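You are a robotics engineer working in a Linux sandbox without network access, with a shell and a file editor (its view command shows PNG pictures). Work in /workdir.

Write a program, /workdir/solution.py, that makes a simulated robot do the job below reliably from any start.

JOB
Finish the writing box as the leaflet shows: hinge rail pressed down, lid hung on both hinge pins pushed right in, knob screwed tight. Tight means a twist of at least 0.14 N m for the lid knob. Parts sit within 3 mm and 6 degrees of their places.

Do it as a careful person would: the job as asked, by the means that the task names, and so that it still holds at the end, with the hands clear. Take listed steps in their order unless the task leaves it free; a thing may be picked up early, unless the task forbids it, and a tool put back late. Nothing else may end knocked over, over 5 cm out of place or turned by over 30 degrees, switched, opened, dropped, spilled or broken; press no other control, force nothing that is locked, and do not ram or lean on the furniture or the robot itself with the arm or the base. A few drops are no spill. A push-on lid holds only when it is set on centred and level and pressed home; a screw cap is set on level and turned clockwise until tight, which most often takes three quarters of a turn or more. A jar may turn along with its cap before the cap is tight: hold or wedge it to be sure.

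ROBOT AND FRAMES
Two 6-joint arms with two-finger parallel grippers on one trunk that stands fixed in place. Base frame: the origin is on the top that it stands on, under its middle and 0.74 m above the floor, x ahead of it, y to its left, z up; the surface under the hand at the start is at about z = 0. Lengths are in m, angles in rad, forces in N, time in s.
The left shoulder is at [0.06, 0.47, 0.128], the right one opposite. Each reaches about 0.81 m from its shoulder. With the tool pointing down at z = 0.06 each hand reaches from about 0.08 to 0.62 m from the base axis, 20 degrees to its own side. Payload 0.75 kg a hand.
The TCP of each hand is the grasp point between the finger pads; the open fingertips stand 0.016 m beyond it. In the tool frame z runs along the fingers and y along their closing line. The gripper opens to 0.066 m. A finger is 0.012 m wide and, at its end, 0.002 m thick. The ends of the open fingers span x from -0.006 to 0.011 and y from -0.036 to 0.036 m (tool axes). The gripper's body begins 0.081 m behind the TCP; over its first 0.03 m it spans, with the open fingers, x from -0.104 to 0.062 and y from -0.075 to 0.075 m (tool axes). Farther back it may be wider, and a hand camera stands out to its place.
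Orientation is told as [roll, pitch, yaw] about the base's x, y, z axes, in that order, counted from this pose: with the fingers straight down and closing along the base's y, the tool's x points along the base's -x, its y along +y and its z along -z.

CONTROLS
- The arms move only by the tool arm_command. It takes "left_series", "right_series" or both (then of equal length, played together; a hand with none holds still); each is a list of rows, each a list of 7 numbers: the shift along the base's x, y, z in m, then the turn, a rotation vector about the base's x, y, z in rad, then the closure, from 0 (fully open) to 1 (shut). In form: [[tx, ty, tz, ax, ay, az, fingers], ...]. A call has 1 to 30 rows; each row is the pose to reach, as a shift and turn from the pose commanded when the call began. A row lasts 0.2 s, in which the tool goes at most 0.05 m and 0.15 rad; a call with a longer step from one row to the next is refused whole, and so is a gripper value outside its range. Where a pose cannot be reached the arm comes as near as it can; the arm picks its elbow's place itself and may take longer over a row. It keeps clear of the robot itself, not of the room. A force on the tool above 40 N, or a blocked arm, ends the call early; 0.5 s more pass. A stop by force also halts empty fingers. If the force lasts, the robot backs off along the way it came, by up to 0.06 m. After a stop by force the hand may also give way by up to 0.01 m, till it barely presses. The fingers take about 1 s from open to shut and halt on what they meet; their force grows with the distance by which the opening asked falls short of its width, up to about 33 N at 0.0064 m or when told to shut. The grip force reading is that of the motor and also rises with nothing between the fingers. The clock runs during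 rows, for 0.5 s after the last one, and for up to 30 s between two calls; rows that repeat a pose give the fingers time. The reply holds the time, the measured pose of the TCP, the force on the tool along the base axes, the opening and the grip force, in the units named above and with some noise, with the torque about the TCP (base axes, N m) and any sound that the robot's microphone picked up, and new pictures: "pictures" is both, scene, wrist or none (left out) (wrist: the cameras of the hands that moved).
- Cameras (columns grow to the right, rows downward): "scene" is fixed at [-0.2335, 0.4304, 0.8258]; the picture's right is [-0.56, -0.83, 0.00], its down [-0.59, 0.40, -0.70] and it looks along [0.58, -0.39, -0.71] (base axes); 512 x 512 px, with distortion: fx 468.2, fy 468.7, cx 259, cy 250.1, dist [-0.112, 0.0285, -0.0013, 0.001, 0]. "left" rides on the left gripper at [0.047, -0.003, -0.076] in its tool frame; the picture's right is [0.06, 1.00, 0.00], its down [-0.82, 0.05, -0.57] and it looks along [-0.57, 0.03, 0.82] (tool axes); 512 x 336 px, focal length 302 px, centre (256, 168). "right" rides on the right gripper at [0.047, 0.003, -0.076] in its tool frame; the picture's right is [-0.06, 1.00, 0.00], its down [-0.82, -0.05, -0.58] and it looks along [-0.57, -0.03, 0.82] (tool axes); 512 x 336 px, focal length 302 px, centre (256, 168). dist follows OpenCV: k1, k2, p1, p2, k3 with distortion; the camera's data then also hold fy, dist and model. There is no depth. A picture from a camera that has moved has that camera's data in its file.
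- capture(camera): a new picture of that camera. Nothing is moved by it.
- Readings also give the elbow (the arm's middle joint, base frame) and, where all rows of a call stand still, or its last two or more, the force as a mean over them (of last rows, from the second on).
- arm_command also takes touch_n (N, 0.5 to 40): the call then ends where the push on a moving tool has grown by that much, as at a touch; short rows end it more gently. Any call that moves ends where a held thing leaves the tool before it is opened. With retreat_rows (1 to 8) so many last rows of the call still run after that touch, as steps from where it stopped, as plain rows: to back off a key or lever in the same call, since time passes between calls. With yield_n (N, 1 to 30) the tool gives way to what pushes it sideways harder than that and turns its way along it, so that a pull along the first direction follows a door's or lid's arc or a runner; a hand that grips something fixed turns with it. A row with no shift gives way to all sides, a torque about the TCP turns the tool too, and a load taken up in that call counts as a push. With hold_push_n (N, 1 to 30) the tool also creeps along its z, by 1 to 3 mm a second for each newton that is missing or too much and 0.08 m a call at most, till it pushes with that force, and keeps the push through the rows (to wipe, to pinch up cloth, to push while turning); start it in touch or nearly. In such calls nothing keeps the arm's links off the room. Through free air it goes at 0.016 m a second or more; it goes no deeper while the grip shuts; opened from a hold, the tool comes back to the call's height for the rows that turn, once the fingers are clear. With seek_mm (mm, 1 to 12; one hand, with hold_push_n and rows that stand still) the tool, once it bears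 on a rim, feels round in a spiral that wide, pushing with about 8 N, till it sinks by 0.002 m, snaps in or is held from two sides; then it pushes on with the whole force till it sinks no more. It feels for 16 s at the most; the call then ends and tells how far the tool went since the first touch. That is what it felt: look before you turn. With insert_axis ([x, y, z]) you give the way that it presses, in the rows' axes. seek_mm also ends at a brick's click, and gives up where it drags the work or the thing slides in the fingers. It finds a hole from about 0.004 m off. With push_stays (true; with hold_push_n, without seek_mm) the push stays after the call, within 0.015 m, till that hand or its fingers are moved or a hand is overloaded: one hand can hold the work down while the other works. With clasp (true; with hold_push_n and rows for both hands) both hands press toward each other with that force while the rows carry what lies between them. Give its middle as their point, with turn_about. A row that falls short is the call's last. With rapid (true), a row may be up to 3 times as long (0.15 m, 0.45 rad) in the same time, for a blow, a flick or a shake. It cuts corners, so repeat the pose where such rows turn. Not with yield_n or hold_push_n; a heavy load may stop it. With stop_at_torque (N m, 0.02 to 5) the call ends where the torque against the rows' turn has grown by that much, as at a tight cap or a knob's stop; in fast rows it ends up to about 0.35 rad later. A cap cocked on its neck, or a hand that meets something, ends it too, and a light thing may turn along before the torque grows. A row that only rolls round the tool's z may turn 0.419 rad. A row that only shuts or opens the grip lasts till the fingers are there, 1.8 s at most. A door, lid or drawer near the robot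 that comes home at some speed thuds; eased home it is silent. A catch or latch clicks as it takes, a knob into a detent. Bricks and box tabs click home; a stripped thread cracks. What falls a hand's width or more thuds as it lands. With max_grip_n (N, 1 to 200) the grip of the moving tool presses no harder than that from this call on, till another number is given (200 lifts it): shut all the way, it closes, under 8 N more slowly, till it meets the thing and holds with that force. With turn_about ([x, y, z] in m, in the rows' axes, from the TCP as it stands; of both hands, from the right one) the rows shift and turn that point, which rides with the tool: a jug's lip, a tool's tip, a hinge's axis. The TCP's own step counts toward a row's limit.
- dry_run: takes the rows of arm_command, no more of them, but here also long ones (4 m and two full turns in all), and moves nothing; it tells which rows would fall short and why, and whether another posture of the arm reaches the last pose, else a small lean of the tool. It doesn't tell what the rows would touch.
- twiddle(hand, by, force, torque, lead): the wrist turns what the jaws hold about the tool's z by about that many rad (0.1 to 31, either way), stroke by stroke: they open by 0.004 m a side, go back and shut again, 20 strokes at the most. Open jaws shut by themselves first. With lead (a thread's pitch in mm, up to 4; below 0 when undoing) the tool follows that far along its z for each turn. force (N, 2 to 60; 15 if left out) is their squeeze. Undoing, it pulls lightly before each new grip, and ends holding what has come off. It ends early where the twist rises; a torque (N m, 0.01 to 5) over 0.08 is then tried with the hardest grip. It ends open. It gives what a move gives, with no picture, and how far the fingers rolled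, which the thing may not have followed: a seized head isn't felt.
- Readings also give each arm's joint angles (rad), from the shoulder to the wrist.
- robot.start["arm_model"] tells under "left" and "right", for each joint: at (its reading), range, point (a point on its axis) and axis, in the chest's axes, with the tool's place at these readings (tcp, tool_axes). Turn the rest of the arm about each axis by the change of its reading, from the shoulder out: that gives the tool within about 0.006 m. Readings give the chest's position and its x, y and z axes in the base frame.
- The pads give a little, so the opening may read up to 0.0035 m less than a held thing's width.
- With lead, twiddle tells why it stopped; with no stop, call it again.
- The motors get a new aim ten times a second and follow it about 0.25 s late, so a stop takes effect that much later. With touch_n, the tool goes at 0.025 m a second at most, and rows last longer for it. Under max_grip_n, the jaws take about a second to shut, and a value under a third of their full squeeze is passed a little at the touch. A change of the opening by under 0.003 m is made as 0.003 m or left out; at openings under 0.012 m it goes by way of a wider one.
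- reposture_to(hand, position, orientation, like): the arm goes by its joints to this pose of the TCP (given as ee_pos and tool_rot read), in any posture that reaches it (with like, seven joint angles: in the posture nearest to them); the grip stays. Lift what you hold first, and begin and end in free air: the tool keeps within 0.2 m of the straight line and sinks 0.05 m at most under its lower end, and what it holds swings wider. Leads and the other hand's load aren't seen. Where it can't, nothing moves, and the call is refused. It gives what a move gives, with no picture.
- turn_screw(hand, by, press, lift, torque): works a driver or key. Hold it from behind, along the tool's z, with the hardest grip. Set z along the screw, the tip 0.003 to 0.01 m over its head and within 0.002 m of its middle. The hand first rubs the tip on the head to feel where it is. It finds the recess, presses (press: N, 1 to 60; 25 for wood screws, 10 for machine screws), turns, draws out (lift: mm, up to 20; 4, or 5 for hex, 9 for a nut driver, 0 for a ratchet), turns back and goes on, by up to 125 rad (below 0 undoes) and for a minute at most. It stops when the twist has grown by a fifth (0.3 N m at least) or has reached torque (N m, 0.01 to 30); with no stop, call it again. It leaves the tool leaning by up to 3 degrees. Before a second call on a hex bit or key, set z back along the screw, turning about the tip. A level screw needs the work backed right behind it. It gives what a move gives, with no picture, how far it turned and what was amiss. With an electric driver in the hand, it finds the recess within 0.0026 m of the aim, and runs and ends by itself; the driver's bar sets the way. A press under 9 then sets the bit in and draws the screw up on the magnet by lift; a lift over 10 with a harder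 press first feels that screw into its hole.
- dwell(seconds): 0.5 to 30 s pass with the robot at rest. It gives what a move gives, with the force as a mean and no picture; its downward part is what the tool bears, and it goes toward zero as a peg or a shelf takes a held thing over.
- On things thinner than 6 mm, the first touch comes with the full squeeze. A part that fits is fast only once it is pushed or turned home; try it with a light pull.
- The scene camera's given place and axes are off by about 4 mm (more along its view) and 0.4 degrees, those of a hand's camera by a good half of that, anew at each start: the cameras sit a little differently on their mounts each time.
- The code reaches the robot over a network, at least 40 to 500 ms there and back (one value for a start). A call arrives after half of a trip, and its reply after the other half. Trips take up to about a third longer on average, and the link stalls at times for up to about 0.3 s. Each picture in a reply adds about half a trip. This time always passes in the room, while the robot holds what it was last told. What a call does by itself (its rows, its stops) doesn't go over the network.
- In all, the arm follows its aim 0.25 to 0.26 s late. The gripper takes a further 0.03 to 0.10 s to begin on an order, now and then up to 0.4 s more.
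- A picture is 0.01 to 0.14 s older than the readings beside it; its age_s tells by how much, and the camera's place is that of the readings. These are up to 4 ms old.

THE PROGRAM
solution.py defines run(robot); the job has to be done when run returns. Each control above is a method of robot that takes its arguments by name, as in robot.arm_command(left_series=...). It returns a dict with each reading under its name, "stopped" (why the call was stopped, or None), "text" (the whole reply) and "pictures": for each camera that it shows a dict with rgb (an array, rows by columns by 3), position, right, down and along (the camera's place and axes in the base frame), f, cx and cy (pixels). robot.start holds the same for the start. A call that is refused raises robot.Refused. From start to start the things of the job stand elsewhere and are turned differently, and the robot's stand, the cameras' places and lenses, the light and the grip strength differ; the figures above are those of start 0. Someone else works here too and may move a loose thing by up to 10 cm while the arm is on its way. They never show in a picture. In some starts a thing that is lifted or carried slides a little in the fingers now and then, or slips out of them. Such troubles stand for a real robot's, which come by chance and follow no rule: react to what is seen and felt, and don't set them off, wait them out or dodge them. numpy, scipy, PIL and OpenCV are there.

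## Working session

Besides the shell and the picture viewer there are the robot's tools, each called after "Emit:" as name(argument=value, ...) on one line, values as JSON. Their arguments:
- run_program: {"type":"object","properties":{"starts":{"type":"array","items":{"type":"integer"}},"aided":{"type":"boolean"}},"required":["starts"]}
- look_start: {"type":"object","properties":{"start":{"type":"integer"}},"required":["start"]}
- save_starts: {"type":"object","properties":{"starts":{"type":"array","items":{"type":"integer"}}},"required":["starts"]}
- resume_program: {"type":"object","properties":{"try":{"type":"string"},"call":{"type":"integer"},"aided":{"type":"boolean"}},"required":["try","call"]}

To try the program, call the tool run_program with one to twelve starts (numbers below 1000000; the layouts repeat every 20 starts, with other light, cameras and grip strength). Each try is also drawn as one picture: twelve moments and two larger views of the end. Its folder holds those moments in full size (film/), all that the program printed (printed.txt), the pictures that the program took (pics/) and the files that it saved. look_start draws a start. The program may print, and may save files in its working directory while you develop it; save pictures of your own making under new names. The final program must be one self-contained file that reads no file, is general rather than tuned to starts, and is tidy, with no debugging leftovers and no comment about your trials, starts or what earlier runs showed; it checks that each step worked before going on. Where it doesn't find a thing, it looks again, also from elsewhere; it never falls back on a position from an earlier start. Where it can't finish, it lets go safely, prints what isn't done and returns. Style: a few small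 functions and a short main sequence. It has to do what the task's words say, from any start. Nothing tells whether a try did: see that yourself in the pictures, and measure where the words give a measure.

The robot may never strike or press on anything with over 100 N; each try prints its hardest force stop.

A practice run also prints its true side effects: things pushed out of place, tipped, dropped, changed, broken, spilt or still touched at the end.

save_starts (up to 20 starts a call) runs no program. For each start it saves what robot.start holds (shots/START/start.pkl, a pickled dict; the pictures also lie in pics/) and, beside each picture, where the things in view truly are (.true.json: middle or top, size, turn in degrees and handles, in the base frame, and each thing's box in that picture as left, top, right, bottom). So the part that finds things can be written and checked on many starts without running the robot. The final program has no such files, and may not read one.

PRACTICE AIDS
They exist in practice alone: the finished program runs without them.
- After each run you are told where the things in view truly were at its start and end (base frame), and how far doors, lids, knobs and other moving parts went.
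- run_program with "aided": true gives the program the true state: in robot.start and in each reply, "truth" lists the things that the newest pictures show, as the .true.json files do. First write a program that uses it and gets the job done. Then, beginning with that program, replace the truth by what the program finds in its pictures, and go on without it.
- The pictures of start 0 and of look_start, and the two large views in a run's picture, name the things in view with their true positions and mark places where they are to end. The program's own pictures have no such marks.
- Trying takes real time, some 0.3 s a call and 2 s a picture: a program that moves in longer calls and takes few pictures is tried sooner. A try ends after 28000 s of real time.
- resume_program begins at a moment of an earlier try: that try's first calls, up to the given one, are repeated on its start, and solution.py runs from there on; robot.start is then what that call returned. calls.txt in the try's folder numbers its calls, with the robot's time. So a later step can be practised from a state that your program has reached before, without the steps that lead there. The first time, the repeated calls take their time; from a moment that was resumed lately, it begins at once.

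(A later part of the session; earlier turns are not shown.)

```bash
cd /workdir && wc -l src/*.py && cat src/00_head.py src/10_solid.py src/20_model.py src/25_parts.py
```

```text
   92 src/00_head.py
  117 src/10_solid.py
   97 src/20_model.py
   56 src/25_parts.py
  208 src/30_vision.py
  174 src/40_arm.py
  137 src/50_cell.py
  128 src/60_search.py
  178 src/70_skills.py
  141 src/80_steps.py
   44 src/90_main.py
 1372 total
"""Assembles the writing box: partition, hinge rail, lid, hinge pins, knob and pen rest.

Everything is located by fitting the edges of 3-D models to the pictures. Lengths are in
millimetres; "the board's frame" has its origin on the table under the middle of the parts board.
"""
from dataclasses import dataclass

import cv2
import numpy as np
from scipy.ndimage import maximum_filter1d
from scipy.spatial import ConvexHull
from scipy.spatial.transform import Rotation

DEG = np.pi / 180


# ---------------------------------------------------------------- poses

def pose(xyz=(0, 0, 0), turn=(0, 0, 0)):
    """4 x 4 pose from a shift and a rotation vector."""
    matrix = np.eye(4)
    matrix[:3, :3] = Rotation.from_rotvec(turn).as_matrix()
    matrix[:3, 3] = xyz
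    return matrix


def shift(x=0.0, y=0.0, z=0.0):
    return pose((x, y, z))


def spin(axis, degrees):
    return pose(turn=np.eye(3)["xyz".index(axis)] * degrees * DEG)


def inv(matrix):
    return np.linalg.inv(matrix)


def six(matrix):
    """Shift and rotation vector of a pose."""
    return np.r_[matrix[:3, 3], Rotation.from_matrix(matrix[:3, :3]).as_rotvec()]


def between(start, end):
    """Shift and turn from one pose to another, along the axes that both are given in."""
    return np.r_[end[:3, 3] - start[:3, 3], Rotation.from_matrix(end[:3, :3] @ start[:3, :3].T).as_rotvec()]


def moved(start, step):
    """The inverse of between()."""
    end = pose(turn=step[3:]) @ start
    end[:3, 3] = start[:3, 3] + step[:3]
    return end


def apply(matrix, points):
    return np.asarray(points, float) @ matrix[:3, :3].T + matrix[:3, 3]


def unit(vectors):
    return vectors / (np.linalg.norm(vectors, axis=-1, keepdims=True) + 1e-12)


def spread(mm, degrees, placed=np.eye(4)):
    """Covariance along a pose's own axes, from standard deviations (one number, or one for each axis of its parent)."""
    turn = np.kron(np.eye(2), placed[:3, :3])
    return turn.T @ np.diag(np.r_[np.broadcast_to(mm, 3), np.broadcast_to(degrees, 3) * DEG] ** 2) @ turn


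DOWN = np.diag([-1.0, 1, -1, 1])


def hand_at(xyz, yaw=0.0, lean=0.0):
    """A hand's pose: at yaw 0 its camera faces along x; leaning points the fingers that way."""
    return shift(*xyz) @ spin("z", yaw) @ spin("y", -lean) @ DOWN


def pads_at(xyz, yaw, lean):
    """The pose of a hand that holds a point near the ends of its pads."""
    return hand_at(xyz, yaw, lean) @ shift(-2.5, 0, -10)


def tips_at(xyz, yaw, lean):
    """The pose of a hand whose fingertips reach down to a point."""
    return shift(z=5 * abs(np.sin(lean * DEG))) @ hand_at(xyz, yaw, lean) @ shift(-3.1, 0, -15.6)


def eye_at(target, yaw, dip, distance):
    """The pose of a hand whose camera looks at a point, dip degrees downward."""
    return hand_at(target, yaw, 55 - dip) @ shift(0.57 * distance - 47, 0, 76 - 0.82 * distance)


# ---------------------------------------------------------------- shapes

COLOURS = {"table": (105, 135, 155), "board": (98, 70, 62), "wood": (235, 185, 115), "pine": (250, 220, 160),
           "grey": (150, 150, 132), "steel": (185, 182, 178), "brass": (215, 165, 60), "yellow": (245, 205, 70),
           "red": (160, 82, 50), "hole": (50, 36, 28), "finger": (42, 39, 37), "unknown": (1, 1, 1)}
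MATERIALS = list(COLOURS)
PALETTE = np.array(list(COLOURS.values()), float)
UNKNOWN, BRASS = MATERIALS.index("unknown"), MATERIALS.index("brass")


class Solid:
    """The convex hull of some points, with its faces and its edges."""

    def __init__(self, points, material):
        self.points = points = np.array(points, float)
        self.material = MATERIALS.index(material)
        hull = ConvexHull(points)
        self.planes = hull.equations[np.unique(hull.equations.round(4) + 0.0, axis=0, return_index=True)[1]]
        self.centre = (points.min(0) + points.max(0)) / 2
        self.radius = np.linalg.norm(points - self.centre, axis=1).max()
        normals = hull.equations[:, :3]
        self.edges = [(*points[np.delete(hull.simplices[face], corner)], normals[face], normals[other])
                      for face, others in enumerate(hull.neighbors) for corner, other in enumerate(others)
                      if face < other and normals[face] @ normals[other] < 0.9995 and material != "unknown"]


def block(material, xs, ys, zs):
    return Solid([(x, y, z) for x in xs for y in ys for z in zs], material)


def lathe(material, axis, centre, profile, sides=24):
    """A turned solid; the profile lists (place along the axis, radius)."""
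    angles = np.arange(sides) * 2 * np.pi / sides
    rings = [(r * np.cos(a), r * np.sin(a), along) for along, r in profile for a in angles]
    return Solid(np.roll(rings, "zxy".index(axis), axis=1) + centre, material)


def rod(material, axis, centre, ends, radius, sides=24):
    return lathe(material, axis, centre, [(end, radius) for end in ends], sides)


class Shape:
    """Some solids, with points strewn along their edges."""

    def __init__(self, solids, spacing=1.0):
        self.solids = solids
        self.centres = np.array([solid.centre for solid in solids])
        self.radii = np.array([solid.radius for solid in solids])
        rows = []
        for index, solid in enumerate(solids):
            for a, b, first, second in solid.edges:
                length = np.linalg.norm(b - a)
                count = int(np.ceil(length / spacing))
                line = len(rows) if length > 3 else -1 - index
                rows += [np.r_[a + (b - a) * (k + 0.5) / count, (b - a) / count, first, second, line, index]
                         for k in range(count)]
        rows = np.array(rows).reshape(-1, 14)
        self.points, self.steps, self.first, self.second = np.split(rows[:, :12], 4, axis=1)
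        self.line, self.solid = rows[:, 12:].T.astype(int)
        self.sharp = (self.first * self.second).sum(1) < 0.6
        self.corners = np.vstack([solid.points for solid in solids])
        self.probes = np.vstack([self.corners, self.points[::3]])
        self.middle = (self.corners.min(0) + self.corners.max(0)) / 2

    def distance(self, points, limit=30.0):
        """About how far the nearest of some points is from the shape, up to a limit; below zero if inside."""
        points = points[((points > self.corners.min(0) - limit) & (points < self.corners.max(0) + limit)).all(1)]
        for solid in self.solids:
            near = points[((points - solid.centre) ** 2).sum(1) < (solid.radius + max(limit, 0)) ** 2]
            limit = (near @ solid.planes[:, :3].T + solid.planes[:, 3]).max(1).min(initial=limit)
        return limit

    def outline(self, eye):
        """Indices of the edge points that face an eye or lie on the silhouette that it sees."""
        sight = eye - self.points
        first, second = (sight * self.first).sum(1) > 0, (sight * self.second).sum(1) > 0
        return np.flatnonzero((first != second) | (first & second & self.sharp))

    def cast(self, eye, rays):
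        """Distance, material and normal where each unit ray first meets the shape."""
        distance, material, normal = np.full(len(rays), np.inf), np.zeros(len(rays), int), np.zeros((len(rays), 3))
        offsets = self.centres - eye
        along = offsets @ rays.T
        near = (offsets ** 2).sum(1)[:, None] - along ** 2 < self.radii[:, None] ** 2
        for solid, chosen in zip(self.solids, near):
            chosen = np.flatnonzero(chosen)
            if len(chosen):
                slope = rays[chosen] @ solid.planes[:, :3].T + 1e-12
                reach = -(solid.planes[:, :3] @ eye + solid.planes[:, 3]) / slope
                entries = np.where(slope < 0, reach, -np.inf)
                face, entry = entries.argmax(1), entries.max(1)
                hit = (entry > 0) & (entry < np.where(slope > 0, reach, np.inf).min(1)) & (entry < distance[chosen])
                distance[chosen[hit]], material[chosen[hit]] = entry[hit], solid.material
                normal[chosen[hit]] = solid.planes[face[hit], :3]
        return distance, material, normal


class Frame:
    """A pose within a parent frame, its uncertainty along its own axes, and the shape that it carries."""

    def __init__(self, name, parent, placed, shape=None, cov=None):
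        self.name, self.parent, self.pose, self.shape, self.cov = name, parent, placed, shape, cov

    def chain(self):
        return [self] + (self.parent.chain() if self.parent else [])

    def world(self):
        return self.parent.world() @ self.pose if self.parent else self.pose

    def attach(self, parent):
        """Changes the parent without moving."""
        self.parent, self.pose = parent, inv(parent.world()) @ self.world()

    def gap(self, other):
        """About how far apart two frames' shapes are."""
        relative = inv(other.world()) @ self.world()
        return min(other.shape.distance(apply(relative, self.shape.probes)), self.shape.distance(apply(inv(relative), other.shape.probes)))


# ---------------------------------------------------------------- the things, each in its own frame

SIDES = (-1, 1)
BOARD_TOP, BOX_TOP, PLATE, HINGE_HEIGHT = 15.0, 65.0, 9.0, 14.5
HINGE = shift(-21.8, 0, BOX_TOP)  # where the rail and the lid meet, in the box's frame


def bench_shape():
    """Table, board, the box's stops and the holders of the loose parts."""
    table = block("table", (-600, 600), (-900, 900), (-20, 0))
    table.edges = []
    holders = [((x - 9, x + 9), (173, 215), 31) for x in (30.2, 90.2)]
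    for k in SIDES:
        holders += [((-63, -27), (95.5 * k, 107.8 * k), 20.8), ((70.3, 110.2), (302.6 + 17.6 * k, 302.6 + 27.5 * k), 22.8),
                    ((58.2, 106), (39 * k - 250, 51 * k - 250), 27), ((-75, -15), (39 * k - 250, 51 * k - 250), 35)]
        holders += [((x + 3 * k, x + 9 * k), (173, 215), 34.8) for x in (30.2, 90.2)]
        for j in SIDES:
            holders += [((60.5 * j - 45, 72.8 * j - 45), (52 * k, 82 * k), 20.8),
                        ((21 * j - 65, 39 * j - 65), (290.2 + 3.6 * k, 290.2 + 16 * k), 32.8)]
    return Shape([table, block("board", (-160, 160), (-360, 360), (0, BOARD_TOP))]
                 + [block("grey", xs, ys, (BOARD_TOP, top)) for xs, ys, top in holders], 1.5)


def leaflet_shape():
    """The room that the leaflet's stand may take behind the board."""
    return Shape([Solid([(x, y, z) for x, z in ((170, 0), (260, 270), (400, 270), (400, 0)) for y in (-350, 250)], "unknown")])


def box_shape():
    """The box, in the board's frame."""
    walls = (BOARD_TOP, BOX_TOP)
    solids = [block("wood", (-105, 15), (-95, 95), (BOARD_TOP, 21))]
    for k in SIDES:
        solids += [block("wood", (-105, 15), (83 * k, 95 * k), walls), block("wood", (52 * k - 45, 60 * k - 45), (-95, 95), walls),
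                   block("wood", (48 * k - 45, 60 * k - 45), (-95, 26.7), walls),
                   block("wood", (48 * k - 45, 60 * k - 45), (33.3, 95), walls),
                   block("hole", (48.3 * k - 45, 52 * k - 45), (26.7, 33.3), (24, 64.7)),
                   lathe("wood", "z", (-2.2, 89 * k, 0), [(BOX_TOP, 2.3), (72, 2.3), (73, 1.8)])]
    return Shape(solids, 1.5)


def hinge_solids(side, spans):
    """Knuckles on both halves of the hinge line, with their leaves on the given side of it."""
    axis, solids = (0, 0, HINGE_HEIGHT), []
    for k in SIDES:
        solids.append(block("steel", (5.5 * side, 16 * side), (45.2 * k, 95 * k), (PLATE, PLATE + 1.1)))
        for a, b in spans:
            solids += [rod("steel", "y", axis, (a * k, b * k), 4.5), rod("hole", "y", axis, ((a - 0.05) * k, (b + 0.05) * k), 2.5)]
    return solids


def rail_shape():
    solids = [block("pine", (0.6, 36.5), (-95, 95), (0, PLATE))] + hinge_solids(1, [(45.3, 60.8), (79.3, 94.7)])
    for k in SIDES:
        solids += [rod("hole", "z", (19.6, 89 * k, 0), (1, PLATE + 0.05), 2.6),
                   lathe("wood", "z", (23.4, 26 * k, 0), [(PLATE, 2.3), (15, 2.3), (16, 1.8)])]
    return Shape(solids)


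def lid_shape():
    apron = [(-91, PLATE), (-84, PLATE), (-84, 0), (-94.9, -17.3), (-87.3, -17.3)]
    return Shape([block("pine", (-84, -0.6), (-95, 95), (0, PLATE)), Solid([(x, 95 * k, z) for x, z in apron for k in SIDES], "pine"),
                  rod("steel", "z", (-49.4, 0, 0), (PLATE, 19.5), 2)] + hinge_solids(-1, [(62, 78)]))


def partition_shape():
    return Shape([block("wood", (-51.5, 51.5), (-3, 3), (0, 42))])


def pin_shape():
    return Shape([lathe("brass", "y", (0, 0, 0), [(-49.2, 0.5), (-44.4, 2.3), (0, 2.3)]),
                  lathe("brass", "y", (0, 0, 0), [(0, 4.9), (11.4, 4.9), (14.6, 2.1)])], 0.7)


def knob_shape():
    return Shape([lathe("yellow", "z", (0, 0, 0), profile) for profile in (
        [(0, 8.2), (2.7, 8.2), (4.7, 6.7)], [(2.9, 6.7), (12.3, 6.7)], [(11.3, 8.9), (13.6, 13), (20.8, 13), (23, 11), (24, 7.2)])])


def rest_shape():
    return Shape([block("red", (-10, 10), (-40, 40), (0, 10))] + [block("red", (5 * k, 10 * k), (-40, 40), (0, 15)) for k in SIDES])


def finger_shape(side):
    """One finger of a shut gripper, and the room that its slide takes."""
    finger = [(x, y, 15.3) for x in (8.15, -1.9) for y in (0, 1.5)] + [(x, y, -62) for x in (23.7, -29.6) for y in (7.7, 35.4)]
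    slide = [(x, y, z) for x, z in ((19, -41), (27, -46), (31, -55), (31, -80), (0, -80), (0, -41)) for y in (6, 36)]
    return Shape([Solid(np.array(finger) * (1, side, 1), "finger"), Solid(np.array(slide) * (1, side, 1), "unknown")])


def hand_shape():
    """The room that the gripper's body, its bracket and the wrist take."""
    return Shape([block("unknown", *spans) for spans in (
        ((-34, 34), (-78, 78), (-112, -81)), ((-120, 0), (-28, 28), (-145, -92)), ((-35, 35), (-35, 35), (-240, -110)),
        ((30, 64), (-14, 14), (-92, -62)))])


# ---------------------------------------------------------------- the parts: where they go and how they are handled

@dataclass(eq=False)
class Part(Frame):
    name: str
    shape: Shape
    side: int  # 1 if the left hand fits it, -1 if the right one
    seat: np.ndarray  # its place in the box's frame
    way: list  # shifts from the seat that lead it in
    marks: list  # points of it that have to be aligned
    tolerance: float  # how exactly, at the start of the way
    width: float  # between the fingers
    grasps: list  # poses of the hand in its frame, the best first
    post: np.ndarray  # pose in the box's frame from which the other hand watches
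    rests: list  # the ways in which it can lie, as (axis, degrees)
    twins: tuple = (0,)  # turns about its z after which it looks the same
    pose = parent = cov = None  # until it is found


def upward(*heights):
    return [(0, 0, z) for z in heights]


def make_pin(name, side):
    return Part(name, pin_shape(), side, HINGE @ spin("z", 90 - 90 * side) @ shift(0, 94.7, HINGE_HEIGHT),
                way=[(0, y * side, 0) for y in (52, 46, 41, 35, 29, 23, 17, 12, 8, 4, 1, -2)],
                marks=[(0, -49, 0), (0, -20, 0)], tolerance=0.6, width=9.8,
                grasps=[pads_at((0, 8.5, 0), -90, 26)] + [tips_at((0, 8, -4.2), -90, lean) for lean in (20, 10, 30)],
                post=eye_at((-22, 115 * side, 80), 45 * side, 32, 200), rests=[("x", 3.3)])


def make_parts():
    partition = Part("partition", partition_shape(), 1, shift(-45, 30, 21), way=upward(46, 41, 36, 30, 22, 14, 7, 1, -5),
                     marks=[(-51, 0, 0), (51, 0, 0)], tolerance=0.4, width=6,
                     grasps=[hand_at((x, 0, 34), 0, lean) for lean in (0, 15, -15) for x in (-25, 0)],
                     post=eye_at((-45, 30, 65), 90, 30, 260), rests=[("x", 0), ("x", 90)], twins=(0, 180))
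    rail = Part("hinge rail", rail_shape(), -1, HINGE, way=upward(11, 6, 3, 0, -3, -6),
                marks=[(19.6, -89, 0), (19.6, 89, 0)], tolerance=0.45, width=36,
                grasps=[hand_at((18.5, 0, 18), yaw, lean) for yaw, lean in ((90, 25), (90, 12), (90, 0), (-90, -20), (-90, -8))],
                post=eye_at((-10, 70, 70), -90, 35, 230), rests=[("y", 0), ("y", 165), ("y", 90)])
    lid = Part("lid", lid_shape(), -1, HINGE, way=[(-11, 0, 4)] + [(x, 0, -2) for x in (-11, -7, -3, 0, 1.5)],
               marks=[(0, -70, 0), (0, 70, 0)], tolerance=0.6, width=4.5,
               grasps=[pads_at((-49.4, 0, 16), 60 + turn, lean) for turn in (0, 20, -20, 40, 60, -40, 80, -60, 100, 120, -80, 140)
                       for lean in (12, 0, -12)],
               post=eye_at((-30, 70, 75), -90, 40, 230), rests=[("y", 0), ("y", 11), ("y", 180)])
    knob = Part("knob", knob_shape(), 1, HINGE @ shift(-49.4, 0, PLATE), way=upward(14, 9, 5, 2, -1, -3),
                marks=[(0, 0, 0), (0, 0, 24)], tolerance=0.5, width=25.5,
                grasps=[hand_at((0, 0, 22), yaw, lean) for lean in (10, 20, 30) for yaw in (-70, -90)],
                post=eye_at((-71, 0, 85), 70, 20, 270), rests=[("x", 0), ("x", 180), ("x", 72)], twins=range(0, 360, 15))
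    rest = Part("pen rest", rest_shape(), 1, HINGE @ shift(23.4, 0, PLATE), way=upward(10, 5, 2, -1, -4, -7),
                marks=[(0, -26, 0), (0, 26, 0)], tolerance=0.45, width=20,
                grasps=[tips_at((0, 0, 1.5), -90, lean) for lean in (20, 30, 10)],
                post=eye_at((2, 0, 80), 55, 22, 270), rests=[("y", 0), ("y", 90), ("y", 180)], twins=(0, 180))
    return [partition, rail, lid, make_pin("left pin", 1), make_pin("right pin", -1), knob, rest]
```

```bash
cd /workdir && cat src/30_vision.py src/40_arm.py
```

```text
# ---------------------------------------------------------------- fitting shapes to pictures

def features(rgb):
    """Two hues and a brightness, little changed by shade."""
    logs = np.log(np.maximum(rgb, 0) + 14.0)
    return logs @ np.array([[2.0, 0, 0.2], [-2.0, 2.0, 0.3], [0, -2.0, 0.1]], np.float32)


class View:
    """A picture and the frame of the camera that took it (x right, y down, z along)."""

    def __init__(self, frame, picture):
        self.frame = frame
        self.rgb = cv2.GaussianBlur(picture["rgb"].astype(np.float32), (0, 0), 0.6)
        self.focal = np.array([picture["f"], picture.get("fy", picture["f"])])
        self.centre = np.array([picture["cx"], picture["cy"]]) - 0.5
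        self.dist = np.array(picture.get("dist", np.zeros(5)), float)
        self.size = np.array(self.rgb.shape[1::-1])

    def distort(self, xy):
        if not self.dist.any():
            return xy
        k1, k2, p1, p2, k3 = self.dist
        x, y = xy[..., 0], xy[..., 1]
        r2 = x * x + y * y
        bulge = 1 + np.minimum(r2, 1) * (k1 + np.minimum(r2, 1) * (k2 + np.minimum(r2, 1) * k3))
        return np.stack([x * bulge + 2 * p1 * x * y + p2 * (r2 + 2 * x * x),
                         y * bulge + 2 * p2 * x * y + p1 * (r2 + 2 * y * y)], -1)

    def pixels(self, points, placed=np.eye(4)):
        local = apply(inv(self.frame.world()) @ placed, points)
        return self.distort(local[..., :2] / np.maximum(local[..., 2:], 1.0)) * self.focal + self.centre

    def rays(self, pixels):
        wanted = xy = (np.asarray(pixels, float) - self.centre) / self.focal
        for _ in range(4):
            xy = xy + wanted - self.distort(xy)
        return unit(np.c_[xy, np.ones(len(xy))]) @ self.frame.world()[:3, :3].T

    def eye(self):
        return self.frame.world()[:3, 3]

    def on_level(self, pixels, z):
        """Where the rays through some pixels meet a horizontal plane."""
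        rays = self.rays(pixels)
        return self.eye() + rays * (z - self.eye()[2]) / np.minimum(rays[:, 2:], -1e-3)

    def inside(self, pixels, margin=4):
        return ((pixels > margin) & (pixels < self.size - 1 - margin)).all(-1)

    def sample(self, pixels):
        pixels = pixels.astype(np.float32)
        return cv2.remap(self.rgb, pixels[..., 0], pixels[..., 1], cv2.INTER_CUBIC, borderMode=cv2.BORDER_REPLICATE)


def cast(bodies, eye, rays):
    """Distance, material and normal where each ray first meets one of the bodies."""
    distance, material, normal = np.full(len(rays), np.inf), np.full(len(rays), UNKNOWN), np.zeros((len(rays), 3))
    for body in bodies:
        placed = body.world()
        far, kind, facing = body.shape.cast(apply(inv(placed), eye), rays @ placed[:3, :3])
        hit = far < distance
        distance[hit], material[hit], normal[hit] = far[hit], kind[hit], facing[hit] @ placed[:3, :3].T
    return distance, material, normal


class Edges:
    """The edge points of some bodies that should show in a view, and the contrast expected across them."""

    def __init__(self, view, bodies, wanted, gap=3.0):
        self.view = view
        columns = zip(*(self.strew(body, bodies.index(body), gap) for body in wanted))
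        self.owner, self.index, self.line, self.points, self.pixels, self.normal = map(np.concatenate, columns)
        offsets = np.array([0, -2.2, -0.8, 0.8, 2.2])[:, None, None]
        rays = view.rays((self.pixels + offsets * self.normal).reshape(-1, 2))
        distance, material, facing = (a.reshape(5, len(self.pixels), *a.shape[1:]) for a in cast(bodies, view.eye(), rays))
        colour = features(PALETTE[material] * (0.7 + 0.3 * facing[..., 2:]))
        self.contrast = colour[3] - colour[2]
        self.glint = (material[3] == BRASS).astype(int) - (material[2] == BRASS)
        depth = np.linalg.norm(self.points - view.eye(), axis=1)
        keep = ((distance[0] > depth - 0.4) & (distance.min(0) > 0.85 * depth) & (material[1:] != UNKNOWN).all(0)
                & (material[1] == material[2]) & (material[3] == material[4])
                & (np.linalg.norm(self.contrast, axis=1) > 0.1) & ((material[2] != BRASS) | (material[3] != BRASS)))
        for name in ("owner", "index", "line", "points", "pixels", "normal", "contrast", "glint"):
            setattr(self, name, getattr(self, name)[keep])
        _, group, counts = np.unique(self.owner * 1000003 + self.line, return_inverse=True, return_counts=True)
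        self.weight = 1 / (2 + counts[group] * gap / 15)

    def strew(self, body, owner, gap):
        """Edge points of one body, about gap pixels apart."""
        view, shape, placed = self.view, body.shape, body.world()
        index = shape.outline(apply(inv(placed), view.eye()))
        pixels = view.pixels(shape.points[index], placed)
        index, pixels = index[view.inside(pixels)], pixels[view.inside(pixels)]
        along = view.pixels(shape.points[index] + shape.steps[index], placed) - pixels
        passed = np.cumsum(np.minimum(np.linalg.norm(along, axis=1) / gap, 1)).astype(int)
        keep = np.diff(passed, prepend=0) > 0
        index, normal = index[keep], unit(along[keep])[:, ::-1] * (-1, 1)
        return np.full(len(index), owner), index, shape.line[index], apply(placed, shape.points[index]), pixels[keep], normal

    def measure(self, reach, count=5):
        """The likeliest places of each edge along its normal, up to reach pixels off, and their strengths."""
        stride = 0.5 if reach < 8 else 1.0
        steps = np.arange(-reach - 2, reach + 2.1, stride)
        line = self.pixels[:, None] + steps[:, None] * self.normal[:, None]
        tangent = (self.normal[:, ::-1] * (1, -1))[:, None]
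        rgb = np.mean([self.view.sample(line + side * tangent) for side in (-1.5, 0, 1.5)], axis=0)
        slope = np.linalg.norm(np.gradient(rgb, stride, axis=1), axis=2)
        colour, near = features(rgb), int(2.5 / stride)
        padded = np.pad(colour, ((0, 0), (near, near), (0, 0)), "edge")
        agrees = np.max([(unit(change) * unit(self.contrast)[:, None]).sum(2) * 1.6
                         for change in (np.gradient(colour, axis=1), padded[:, 2 * near:] - padded[:, :-2 * near])], axis=0)
        brighter = self.glint[:, None] * np.gradient(rgb[..., :2].sum(2), axis=1) > 0
        agrees = np.maximum(agrees.clip(0, 1), brighter) * slope / (maximum_filter1d(slope, 2 * near + 1) + 1e-6)
        relative = slope / (0.05 * rgb.mean(2) + 4)
        before, peak, after = slope[:, :-2], slope[:, 1:-1], slope[:, 2:]
        strength = (agrees * relative ** 2 / (relative ** 2 + 1))[:, 1:-1] * (peak > before) * (peak >= after)
        strength *= self.view.inside(line[:, 1:-1], 1.5)
        place = steps[1:-1] + stride * 0.5 * (after - before) / np.maximum(2 * peak - before - after, 1e-6)
        best = np.argsort(-strength * np.exp(-0.5 * (steps[1:-1] / (reach + 2)) ** 2), axis=1)[:, :count]
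        self.strength = np.take_along_axis(strength, best, 1)
        self.place = np.where(self.strength > 0, np.take_along_axis(place, best, 1), 1e3)

    def jacobian(self, bodies, free):
        """How far each edge point moves along its normal as the free frames move."""
        camera = self.view.frame.world()
        local = apply(inv(camera), self.points)
        scaled = self.normal * self.view.focal / local[:, 2:]
        pull = np.c_[scaled, -(scaled * local[:, :2]).sum(1) / local[:, 2]] @ camera[:3, :3].T
        blocks = []
        for frame in free:
            placed = frame.world()
            sign = np.array([frame in body.chain() for body in bodies], int) - (frame in self.view.frame.chain())
            twist = np.cross(self.points - placed[:3, 3], pull)
            blocks.append(np.c_[pull @ placed[:3, :3], twist @ placed[:3, :3]] * sign[self.owner, None])
        return np.hstack(blocks)


def match(place, strength, moves, sigma):
    """How well each candidate place agrees with the edge points after they have moved."""
    return strength * np.exp(-0.5 * ((place - moves[..., None]) / sigma) ** 2)


def anneal(jacobian, place, strength, weight, mean, cov, rng):
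    """Searches a wide prior for the step that puts most edge points on edges."""
    chosen = rng.permutation(len(place))[:350]
    jacobian, place, strength = (a[chosen].astype(np.float32) for a in (jacobian, place, strength))
    weight = np.sqrt(weight[chosen]) * np.sqrt(len(weight) / len(chosen))
    root, information = np.linalg.cholesky(cov), inv(cov)
    wide = np.sqrt(np.median(((jacobian @ root) ** 2).sum(1)))
    steps = mean[None]
    for scale in (1.2, 0.6, 0.35, 0.2, 0.1):
        tries = steps[rng.integers(len(steps), size=600)] + scale * rng.normal(size=(600, len(mean))) @ root.T
        steps = np.vstack([steps, tries])
        fits = match(place, strength, (steps @ jacobian.T).astype(np.float32), max(1.5, 0.35 * scale * wide)).max(2) @ weight
        steps = steps[np.argsort(0.5 * (((steps - mean) @ information) * (steps - mean)).sum(1) - fits)[:15]]
    return steps[0]


def settle(jacobian, place, strength, weight, mean, cov, step, sigmas):
    """Refines a step by robust least squares; returns it with its covariance."""
    information = inv(cov)
    for sigma in sigmas:
        odds = match(place, strength, jacobian @ step, sigma)
        total = odds.sum(1) + 1e-9
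        trust = weight * total / (total + 0.15) * np.minimum(total, 1) ** 0.5 / (0.5 * sigma) ** 2
        normal = jacobian.T @ (jacobian * trust[:, None]) + information
        step = np.linalg.solve(normal, jacobian.T @ (trust * (odds * place).sum(1) / total) + information @ mean)
    return step, inv(normal)


def fit(views, bodies, free, wanted=None, rounds=3, seed=0):
    """Moves the free frames until the wanted bodies' edges lie on the pictures' edges.

    Returns, for each view and wanted body, how many of its edge points were found and looked for.
    """
    wanted = wanted or bodies
    rng = np.random.default_rng(seed)
    priors = [frame.pose for frame in free]
    cov = np.zeros((6 * len(free), 6 * len(free)))
    for k, frame in enumerate(free):
        cov[6 * k:6 * k + 6, 6 * k:6 * k + 6] = frame.cov
    doubt, tally = cov, {}
    for stage in range(rounds):
        seen = [edges for edges in (Edges(view, bodies, wanted) for view in views) if len(edges.pixels)]
        if not seen:
            return {}
        jacobian = np.vstack([edges.jacobian(bodies, free) for edges in seen])
        wide = np.sqrt(np.percentile(((jacobian @ doubt) * jacobian).sum(1), 90))
        for edges in seen:
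            edges.measure(int(np.clip(3 * wide, 3 if stage == rounds - 1 else 7, 60)))
        found = [np.concatenate([getattr(edges, name) for edges in seen]) for name in ("place", "strength", "weight")]
        mean = np.concatenate([six(inv(frame.pose) @ prior) for frame, prior in zip(free, priors)])
        step = anneal(jacobian, *found, mean, cov, rng) if stage == 0 and wide > 2.5 else np.zeros(len(mean))
        sigmas = np.geomspace(*((4, 1.5), (2.5, 0.9), (1.2, 0.7))[min(stage, 1) + (stage == rounds - 1)], 8)
        step, posterior = settle(jacobian, *found, mean, cov, step, sigmas)
        doubt = posterior + 0.02 * cov
        for frame, part in zip(free, step.reshape(-1, 6)):
            frame.pose = frame.pose @ pose(part[:3], part[3:])
    for k, frame in enumerate(free):
        frame.cov = posterior[6 * k:6 * k + 6, 6 * k:6 * k + 6]
    agreement = np.minimum(2 * match(*found[:2], jacobian @ step, 1.2).max(1), 1)
    for edges, good in zip(seen, np.split(agreement, np.cumsum([len(edges.pixels) for edges in seen]))):
        for owner in np.unique(edges.owner):
            tally[edges.view, bodies[owner]] = np.array([good[edges.owner == owner].sum(), (edges.owner == owner).sum()])
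    return tally




# ---------------------------------------------------------------- the arms

JOINTS = [0, 1, 3, 4, 5, 6]
MARGINS = np.array([0.1, 0.08, 0.5, 1.4, 0.08, 0.25])  # kept from the ends of the joints' ranges
WIDE = 66.0
STIFFNESS = np.array([110, 330, 330, 50, 130, 30]) * 1000.0  # N mm for each rad


class Trouble(Exception):
    """A step did not go as it should."""


def camera_pose(picture):
    placed = shift(*np.array(picture["position"]) * 1000)
    placed[:3, :3] = Rotation.from_matrix(np.array([picture[axis] for axis in ("right", "down", "along")]).T).as_matrix()
    return placed


def line(start, end, pace):
    """Poses from start to end, pace millimetres (or as many times 3 mrad) apart."""
    step = between(start, end)
    count = int(np.ceil(max(np.linalg.norm(step[:3]), np.linalg.norm(step[3:]) / 0.003, 1e-6) / pace))
    return [moved(start, step * k / count) for k in range(1, count + 1)]


class Arm:
    """One arm with its hand, its camera, and what has been learnt about its joints."""

    def __init__(self, cell, side, sign):
        self.cell, self.side, self.sign = cell, side, sign
        start = cell.robot.start
        model, chest = start["arm_model"][side], np.array(start["chest position"])
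        self.zero, self.limits = np.array(model["at"])[JOINTS], np.array(model["range"])[JOINTS]
        self.pivots, self.axes = (np.array(model["point"])[JOINTS] + chest) * 1000, unit(np.array(model["axis"])[JOINTS])
        self.tool = shift(*(model["tcp"] + chest) * 1000)
        self.tool[:3, :3] = Rotation.from_matrix(np.array(model["tool_axes"]).T).as_matrix()
        self.bias = np.zeros(6)  # true joint angles less the read ones
        self.drag = np.array([(0, play) for play in (4, 11, 6, 3, 3, 2.5)]) / 1000  # each joint's sag and play
        self.drag_cov = np.tile(np.diag([0.006, 0.003]) ** 2, (6, 1, 1))
        self.hand = Frame(side + " hand", None, np.eye(4), hand_shape(), spread(10, 3.5))
        self.fingers = [Frame("finger", self.hand, np.eye(4), finger_shape(k)) for k in SIDES]
        self.joints, self.closure = self.zero, 0.0
        self.read(start)
        self.aim = self.reading
        self.camera = Frame(side, self.hand, inv(self.reading) @ camera_pose(start["pictures"][side]), cov=spread(2, 0.2))

    def forward(self, joints):
        """The tool's pose and its Jacobian."""
        placed, pivots, axes = np.eye(4), [], []
        turns = Rotation.from_rotvec(self.axes * (joints - self.zero)[:, None]).as_matrix()
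        for pivot, axis, turn in zip(self.pivots, self.axes, turns):
            pivots.append(apply(placed, pivot))
            axes.append(placed[:3, :3] @ axis)
            placed = placed @ np.block([[turn, (pivot - turn @ pivot)[:, None]], [0, 0, 0, 1]])
        placed = placed @ self.tool
        return placed, np.c_[np.cross(axes, placed[:3, 3] - pivots), axes].T

    def inverse(self, target, joints):
        for _ in range(30):
            placed, jacobian = self.forward(joints)
            step = np.linalg.solve(jacobian, between(placed, target))
            joints = joints + step / max(1, np.abs(step).max() / 0.3)
            if np.abs(step).max() < 1e-4:
                break
        return joints

    def solve(self, target):
        """The joint angles for a pose with the elbow up and the wrist unwound, or None if it is out of reach."""
        out = target[:3, 3] - 200 * target[:3, 2] - self.pivots[0]
        seed = np.array([-np.arctan2(out[1], out[0]), 0.2, 1.4, 0, 1.54, 0])
        seed[5] = between(self.forward(seed)[0], target)[5]
        joints = self.inverse(target, seed)
        joints[5] = (joints[5] + np.pi) % (2 * np.pi) - np.pi
        inside = (joints > self.limits[:, 0] + MARGINS).all() and (joints < self.limits[:, 1] - MARGINS).all()
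        return joints if inside and np.abs(between(self.forward(joints)[0], target)).max() < 0.01 else None

    def read(self, reply):
        """Takes in a reply's readings; the farther the joints went, the less sure the hand's true pose."""
        value = {key[len(self.side) + 1:]: np.array(item) for key, item in reply.items() if key.startswith(self.side + "_")}
        self.reading = shift(*value["ee_pos"] * 1000) @ pose(turn=Rotation.from_euler("xyz", value["tool_rot"]).as_rotvec()) @ DOWN
        joints = self.inverse(self.reading, value["joint angles"][JOINTS])
        travel, self.joints = np.linalg.norm(joints - self.joints), joints
        self.hand.pose = self.forward(joints + self.bias)[0]
        self.hand.cov = self.hand.cov + spread(5, 1.5) * min(travel, 1.0) ** 1.5 + spread(0.15, 0.05)
        self.drag_cov += np.diag([0.005 ** 2, 0.001 ** 2]) * min(travel, 1.0) + np.diag([0.0004, 0.0001]) ** 2
        self.opening, self.force = 1000 * float(value["opening"]), value.get("mean force", value["ft_force"])
        for finger, k in zip(self.fingers, SIDES):
            finger.pose = shift(y=k * self.opening / 2)

    def rebias(self):
        """Keeps the hand's fitted pose as an error of the joints."""
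        self.bias = self.inverse(self.hand.pose, self.joints + self.bias) - self.joints

    def send(self, aims, **options):
        """Commands some poses (as the readings give them) in turn; returns why the arm stopped, if it did."""
        for first in range(0, len(aims), 30):
            rows = [np.r_[between(self.aim, aim) / (1000, 1000, 1000, 1, 1, 1), self.closure].tolist() for aim in aims[first:first + 30]]
            reply = self.cell.call("arm_command", **{self.side + "_series": rows}, **options)
            self.aim = self.reading if reply["stopped"] else aims[first:first + 30][-1]
            if reply["stopped"]:
                return reply["stopped"]
            if "out of reach" in reply["text"]:
                self.aim = self.forward(self.joints - self.drag[:, 0])[0]
                return "out of reach"

    def glide(self, *waypoints, pace=30, free=True):
        """Takes the hand through the waypoints on straight lines, each joint's aim leading it by its friction."""
        path, last = [self.joints], self.hand.pose
        for waypoint in waypoints:
            for placed in line(last, waypoint, pace):
                path.append(self.inverse(placed, path[-1] + self.bias) - self.bias)
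            last = waypoint
        sag, play = self.drag.T
        ways = np.clip(np.diff(path, axis=0) / 0.0005, -1, 1)
        aims = [path[0] + ways[0] * play, *(path[1:] + ways * play)] + [path[-1] + ways[-1] * play] * 2 + [path[-1]]
        aims = [self.forward(aim - sag)[0] for aim in aims]
        stopped = self.send(line(self.aim, aims[0], 40) + aims[1:])
        if stopped:
            raise Trouble(f"the {self.side} arm stopped: {stopped}")
        if free:
            self.learn(ways[-1], self.joints - path[-1])

    def learn(self, ways, errors):
        """Updates each joint's sag and play from how far it came to rest from its goal."""
        for j, (way, error) in enumerate(zip(ways, errors)):
            if abs(way) > 0.9:
                row = np.array([1, -way])
                gain = self.drag_cov[j] @ row / (row @ self.drag_cov[j] @ row + 0.002 ** 2)
                self.drag[j] += gain * error
                self.drag_cov[j] -= np.outer(gain, row @ self.drag_cov[j])
        self.drag[:, 1] = np.clip(self.drag[:, 1], 0.001, 0.04)

    def go(self, *waypoints, within=3.0, pace=30, points=((0, 0, 0), (60, 0, 0), (0, 60, 0))):
        """Glides, then corrects until some points of the hand rest within so many millimetres of their goal."""
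        self.glide(*waypoints, pace=pace)
        for attempt in range(12):
            errors = (apply(self.hand.pose, points) - apply(waypoints[-1], points)) * (1, 1, 0.7)
            if np.linalg.norm(errors, axis=1).max() < within * (1 + attempt / 15):
                break
            self.glide(waypoints[-1], pace=pace)

    def travel(self, target, level=125, within=3.0):
        """Goes up to a level, across with the wrist turning the way that it can, and down to a pose."""
        start, end = (shift(z=max(level - placed[2, 3], 0)) @ placed for placed in (self.hand.pose, target))
        joints = self.solve(target)
        if joints is None:
            raise Trouble(f"the {self.side} arm cannot reach where it has to")
        middle = self.forward((self.joints + joints) / 2)[0]
        middle[:3, 3] = (start[:3, 3] + end[:3, 3]) / 2
        self.go(start, middle, end, target, within=within, pace=35)

    def push(self, force, point=(0, 0, 0), rows=4):
        """Leans on what the hand touches, with a force (N, base axes) at one of its points."""
        placed, jacobian = self.forward(self.joints + self.bias)
        bend = jacobian.T @ np.r_[force, np.cross(placed[:3, :3] @ point, force)] / STIFFNESS
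        sag, play = self.drag.T
        aim = self.forward(self.joints + bend + np.clip(bend / 0.002, -1, 1) * play - sag)[0]
        return self.send(line(self.aim, aim, 4) + [aim] * rows)

    def relax(self):
        """Stops leaning on anything."""
        self.send(line(self.aim, self.forward(self.joints - self.drag[:, 0])[0], 8))

    def twiddle(self, **options):
        """Turns what is between the fingers; tells whether the twist stopped it."""
        reply = self.cell.call("twiddle", hand=self.side, **options)
        self.aim, self.closure = self.forward(self.joints - self.drag[:, 0])[0], 1 - min(self.opening / WIDE, 1)
        return "twist" in (reply["stopped"] or "")

    def grip(self, opening, **options):
        self.closure = 1 - opening / WIDE
        self.send([self.aim] * 3, **options)
```

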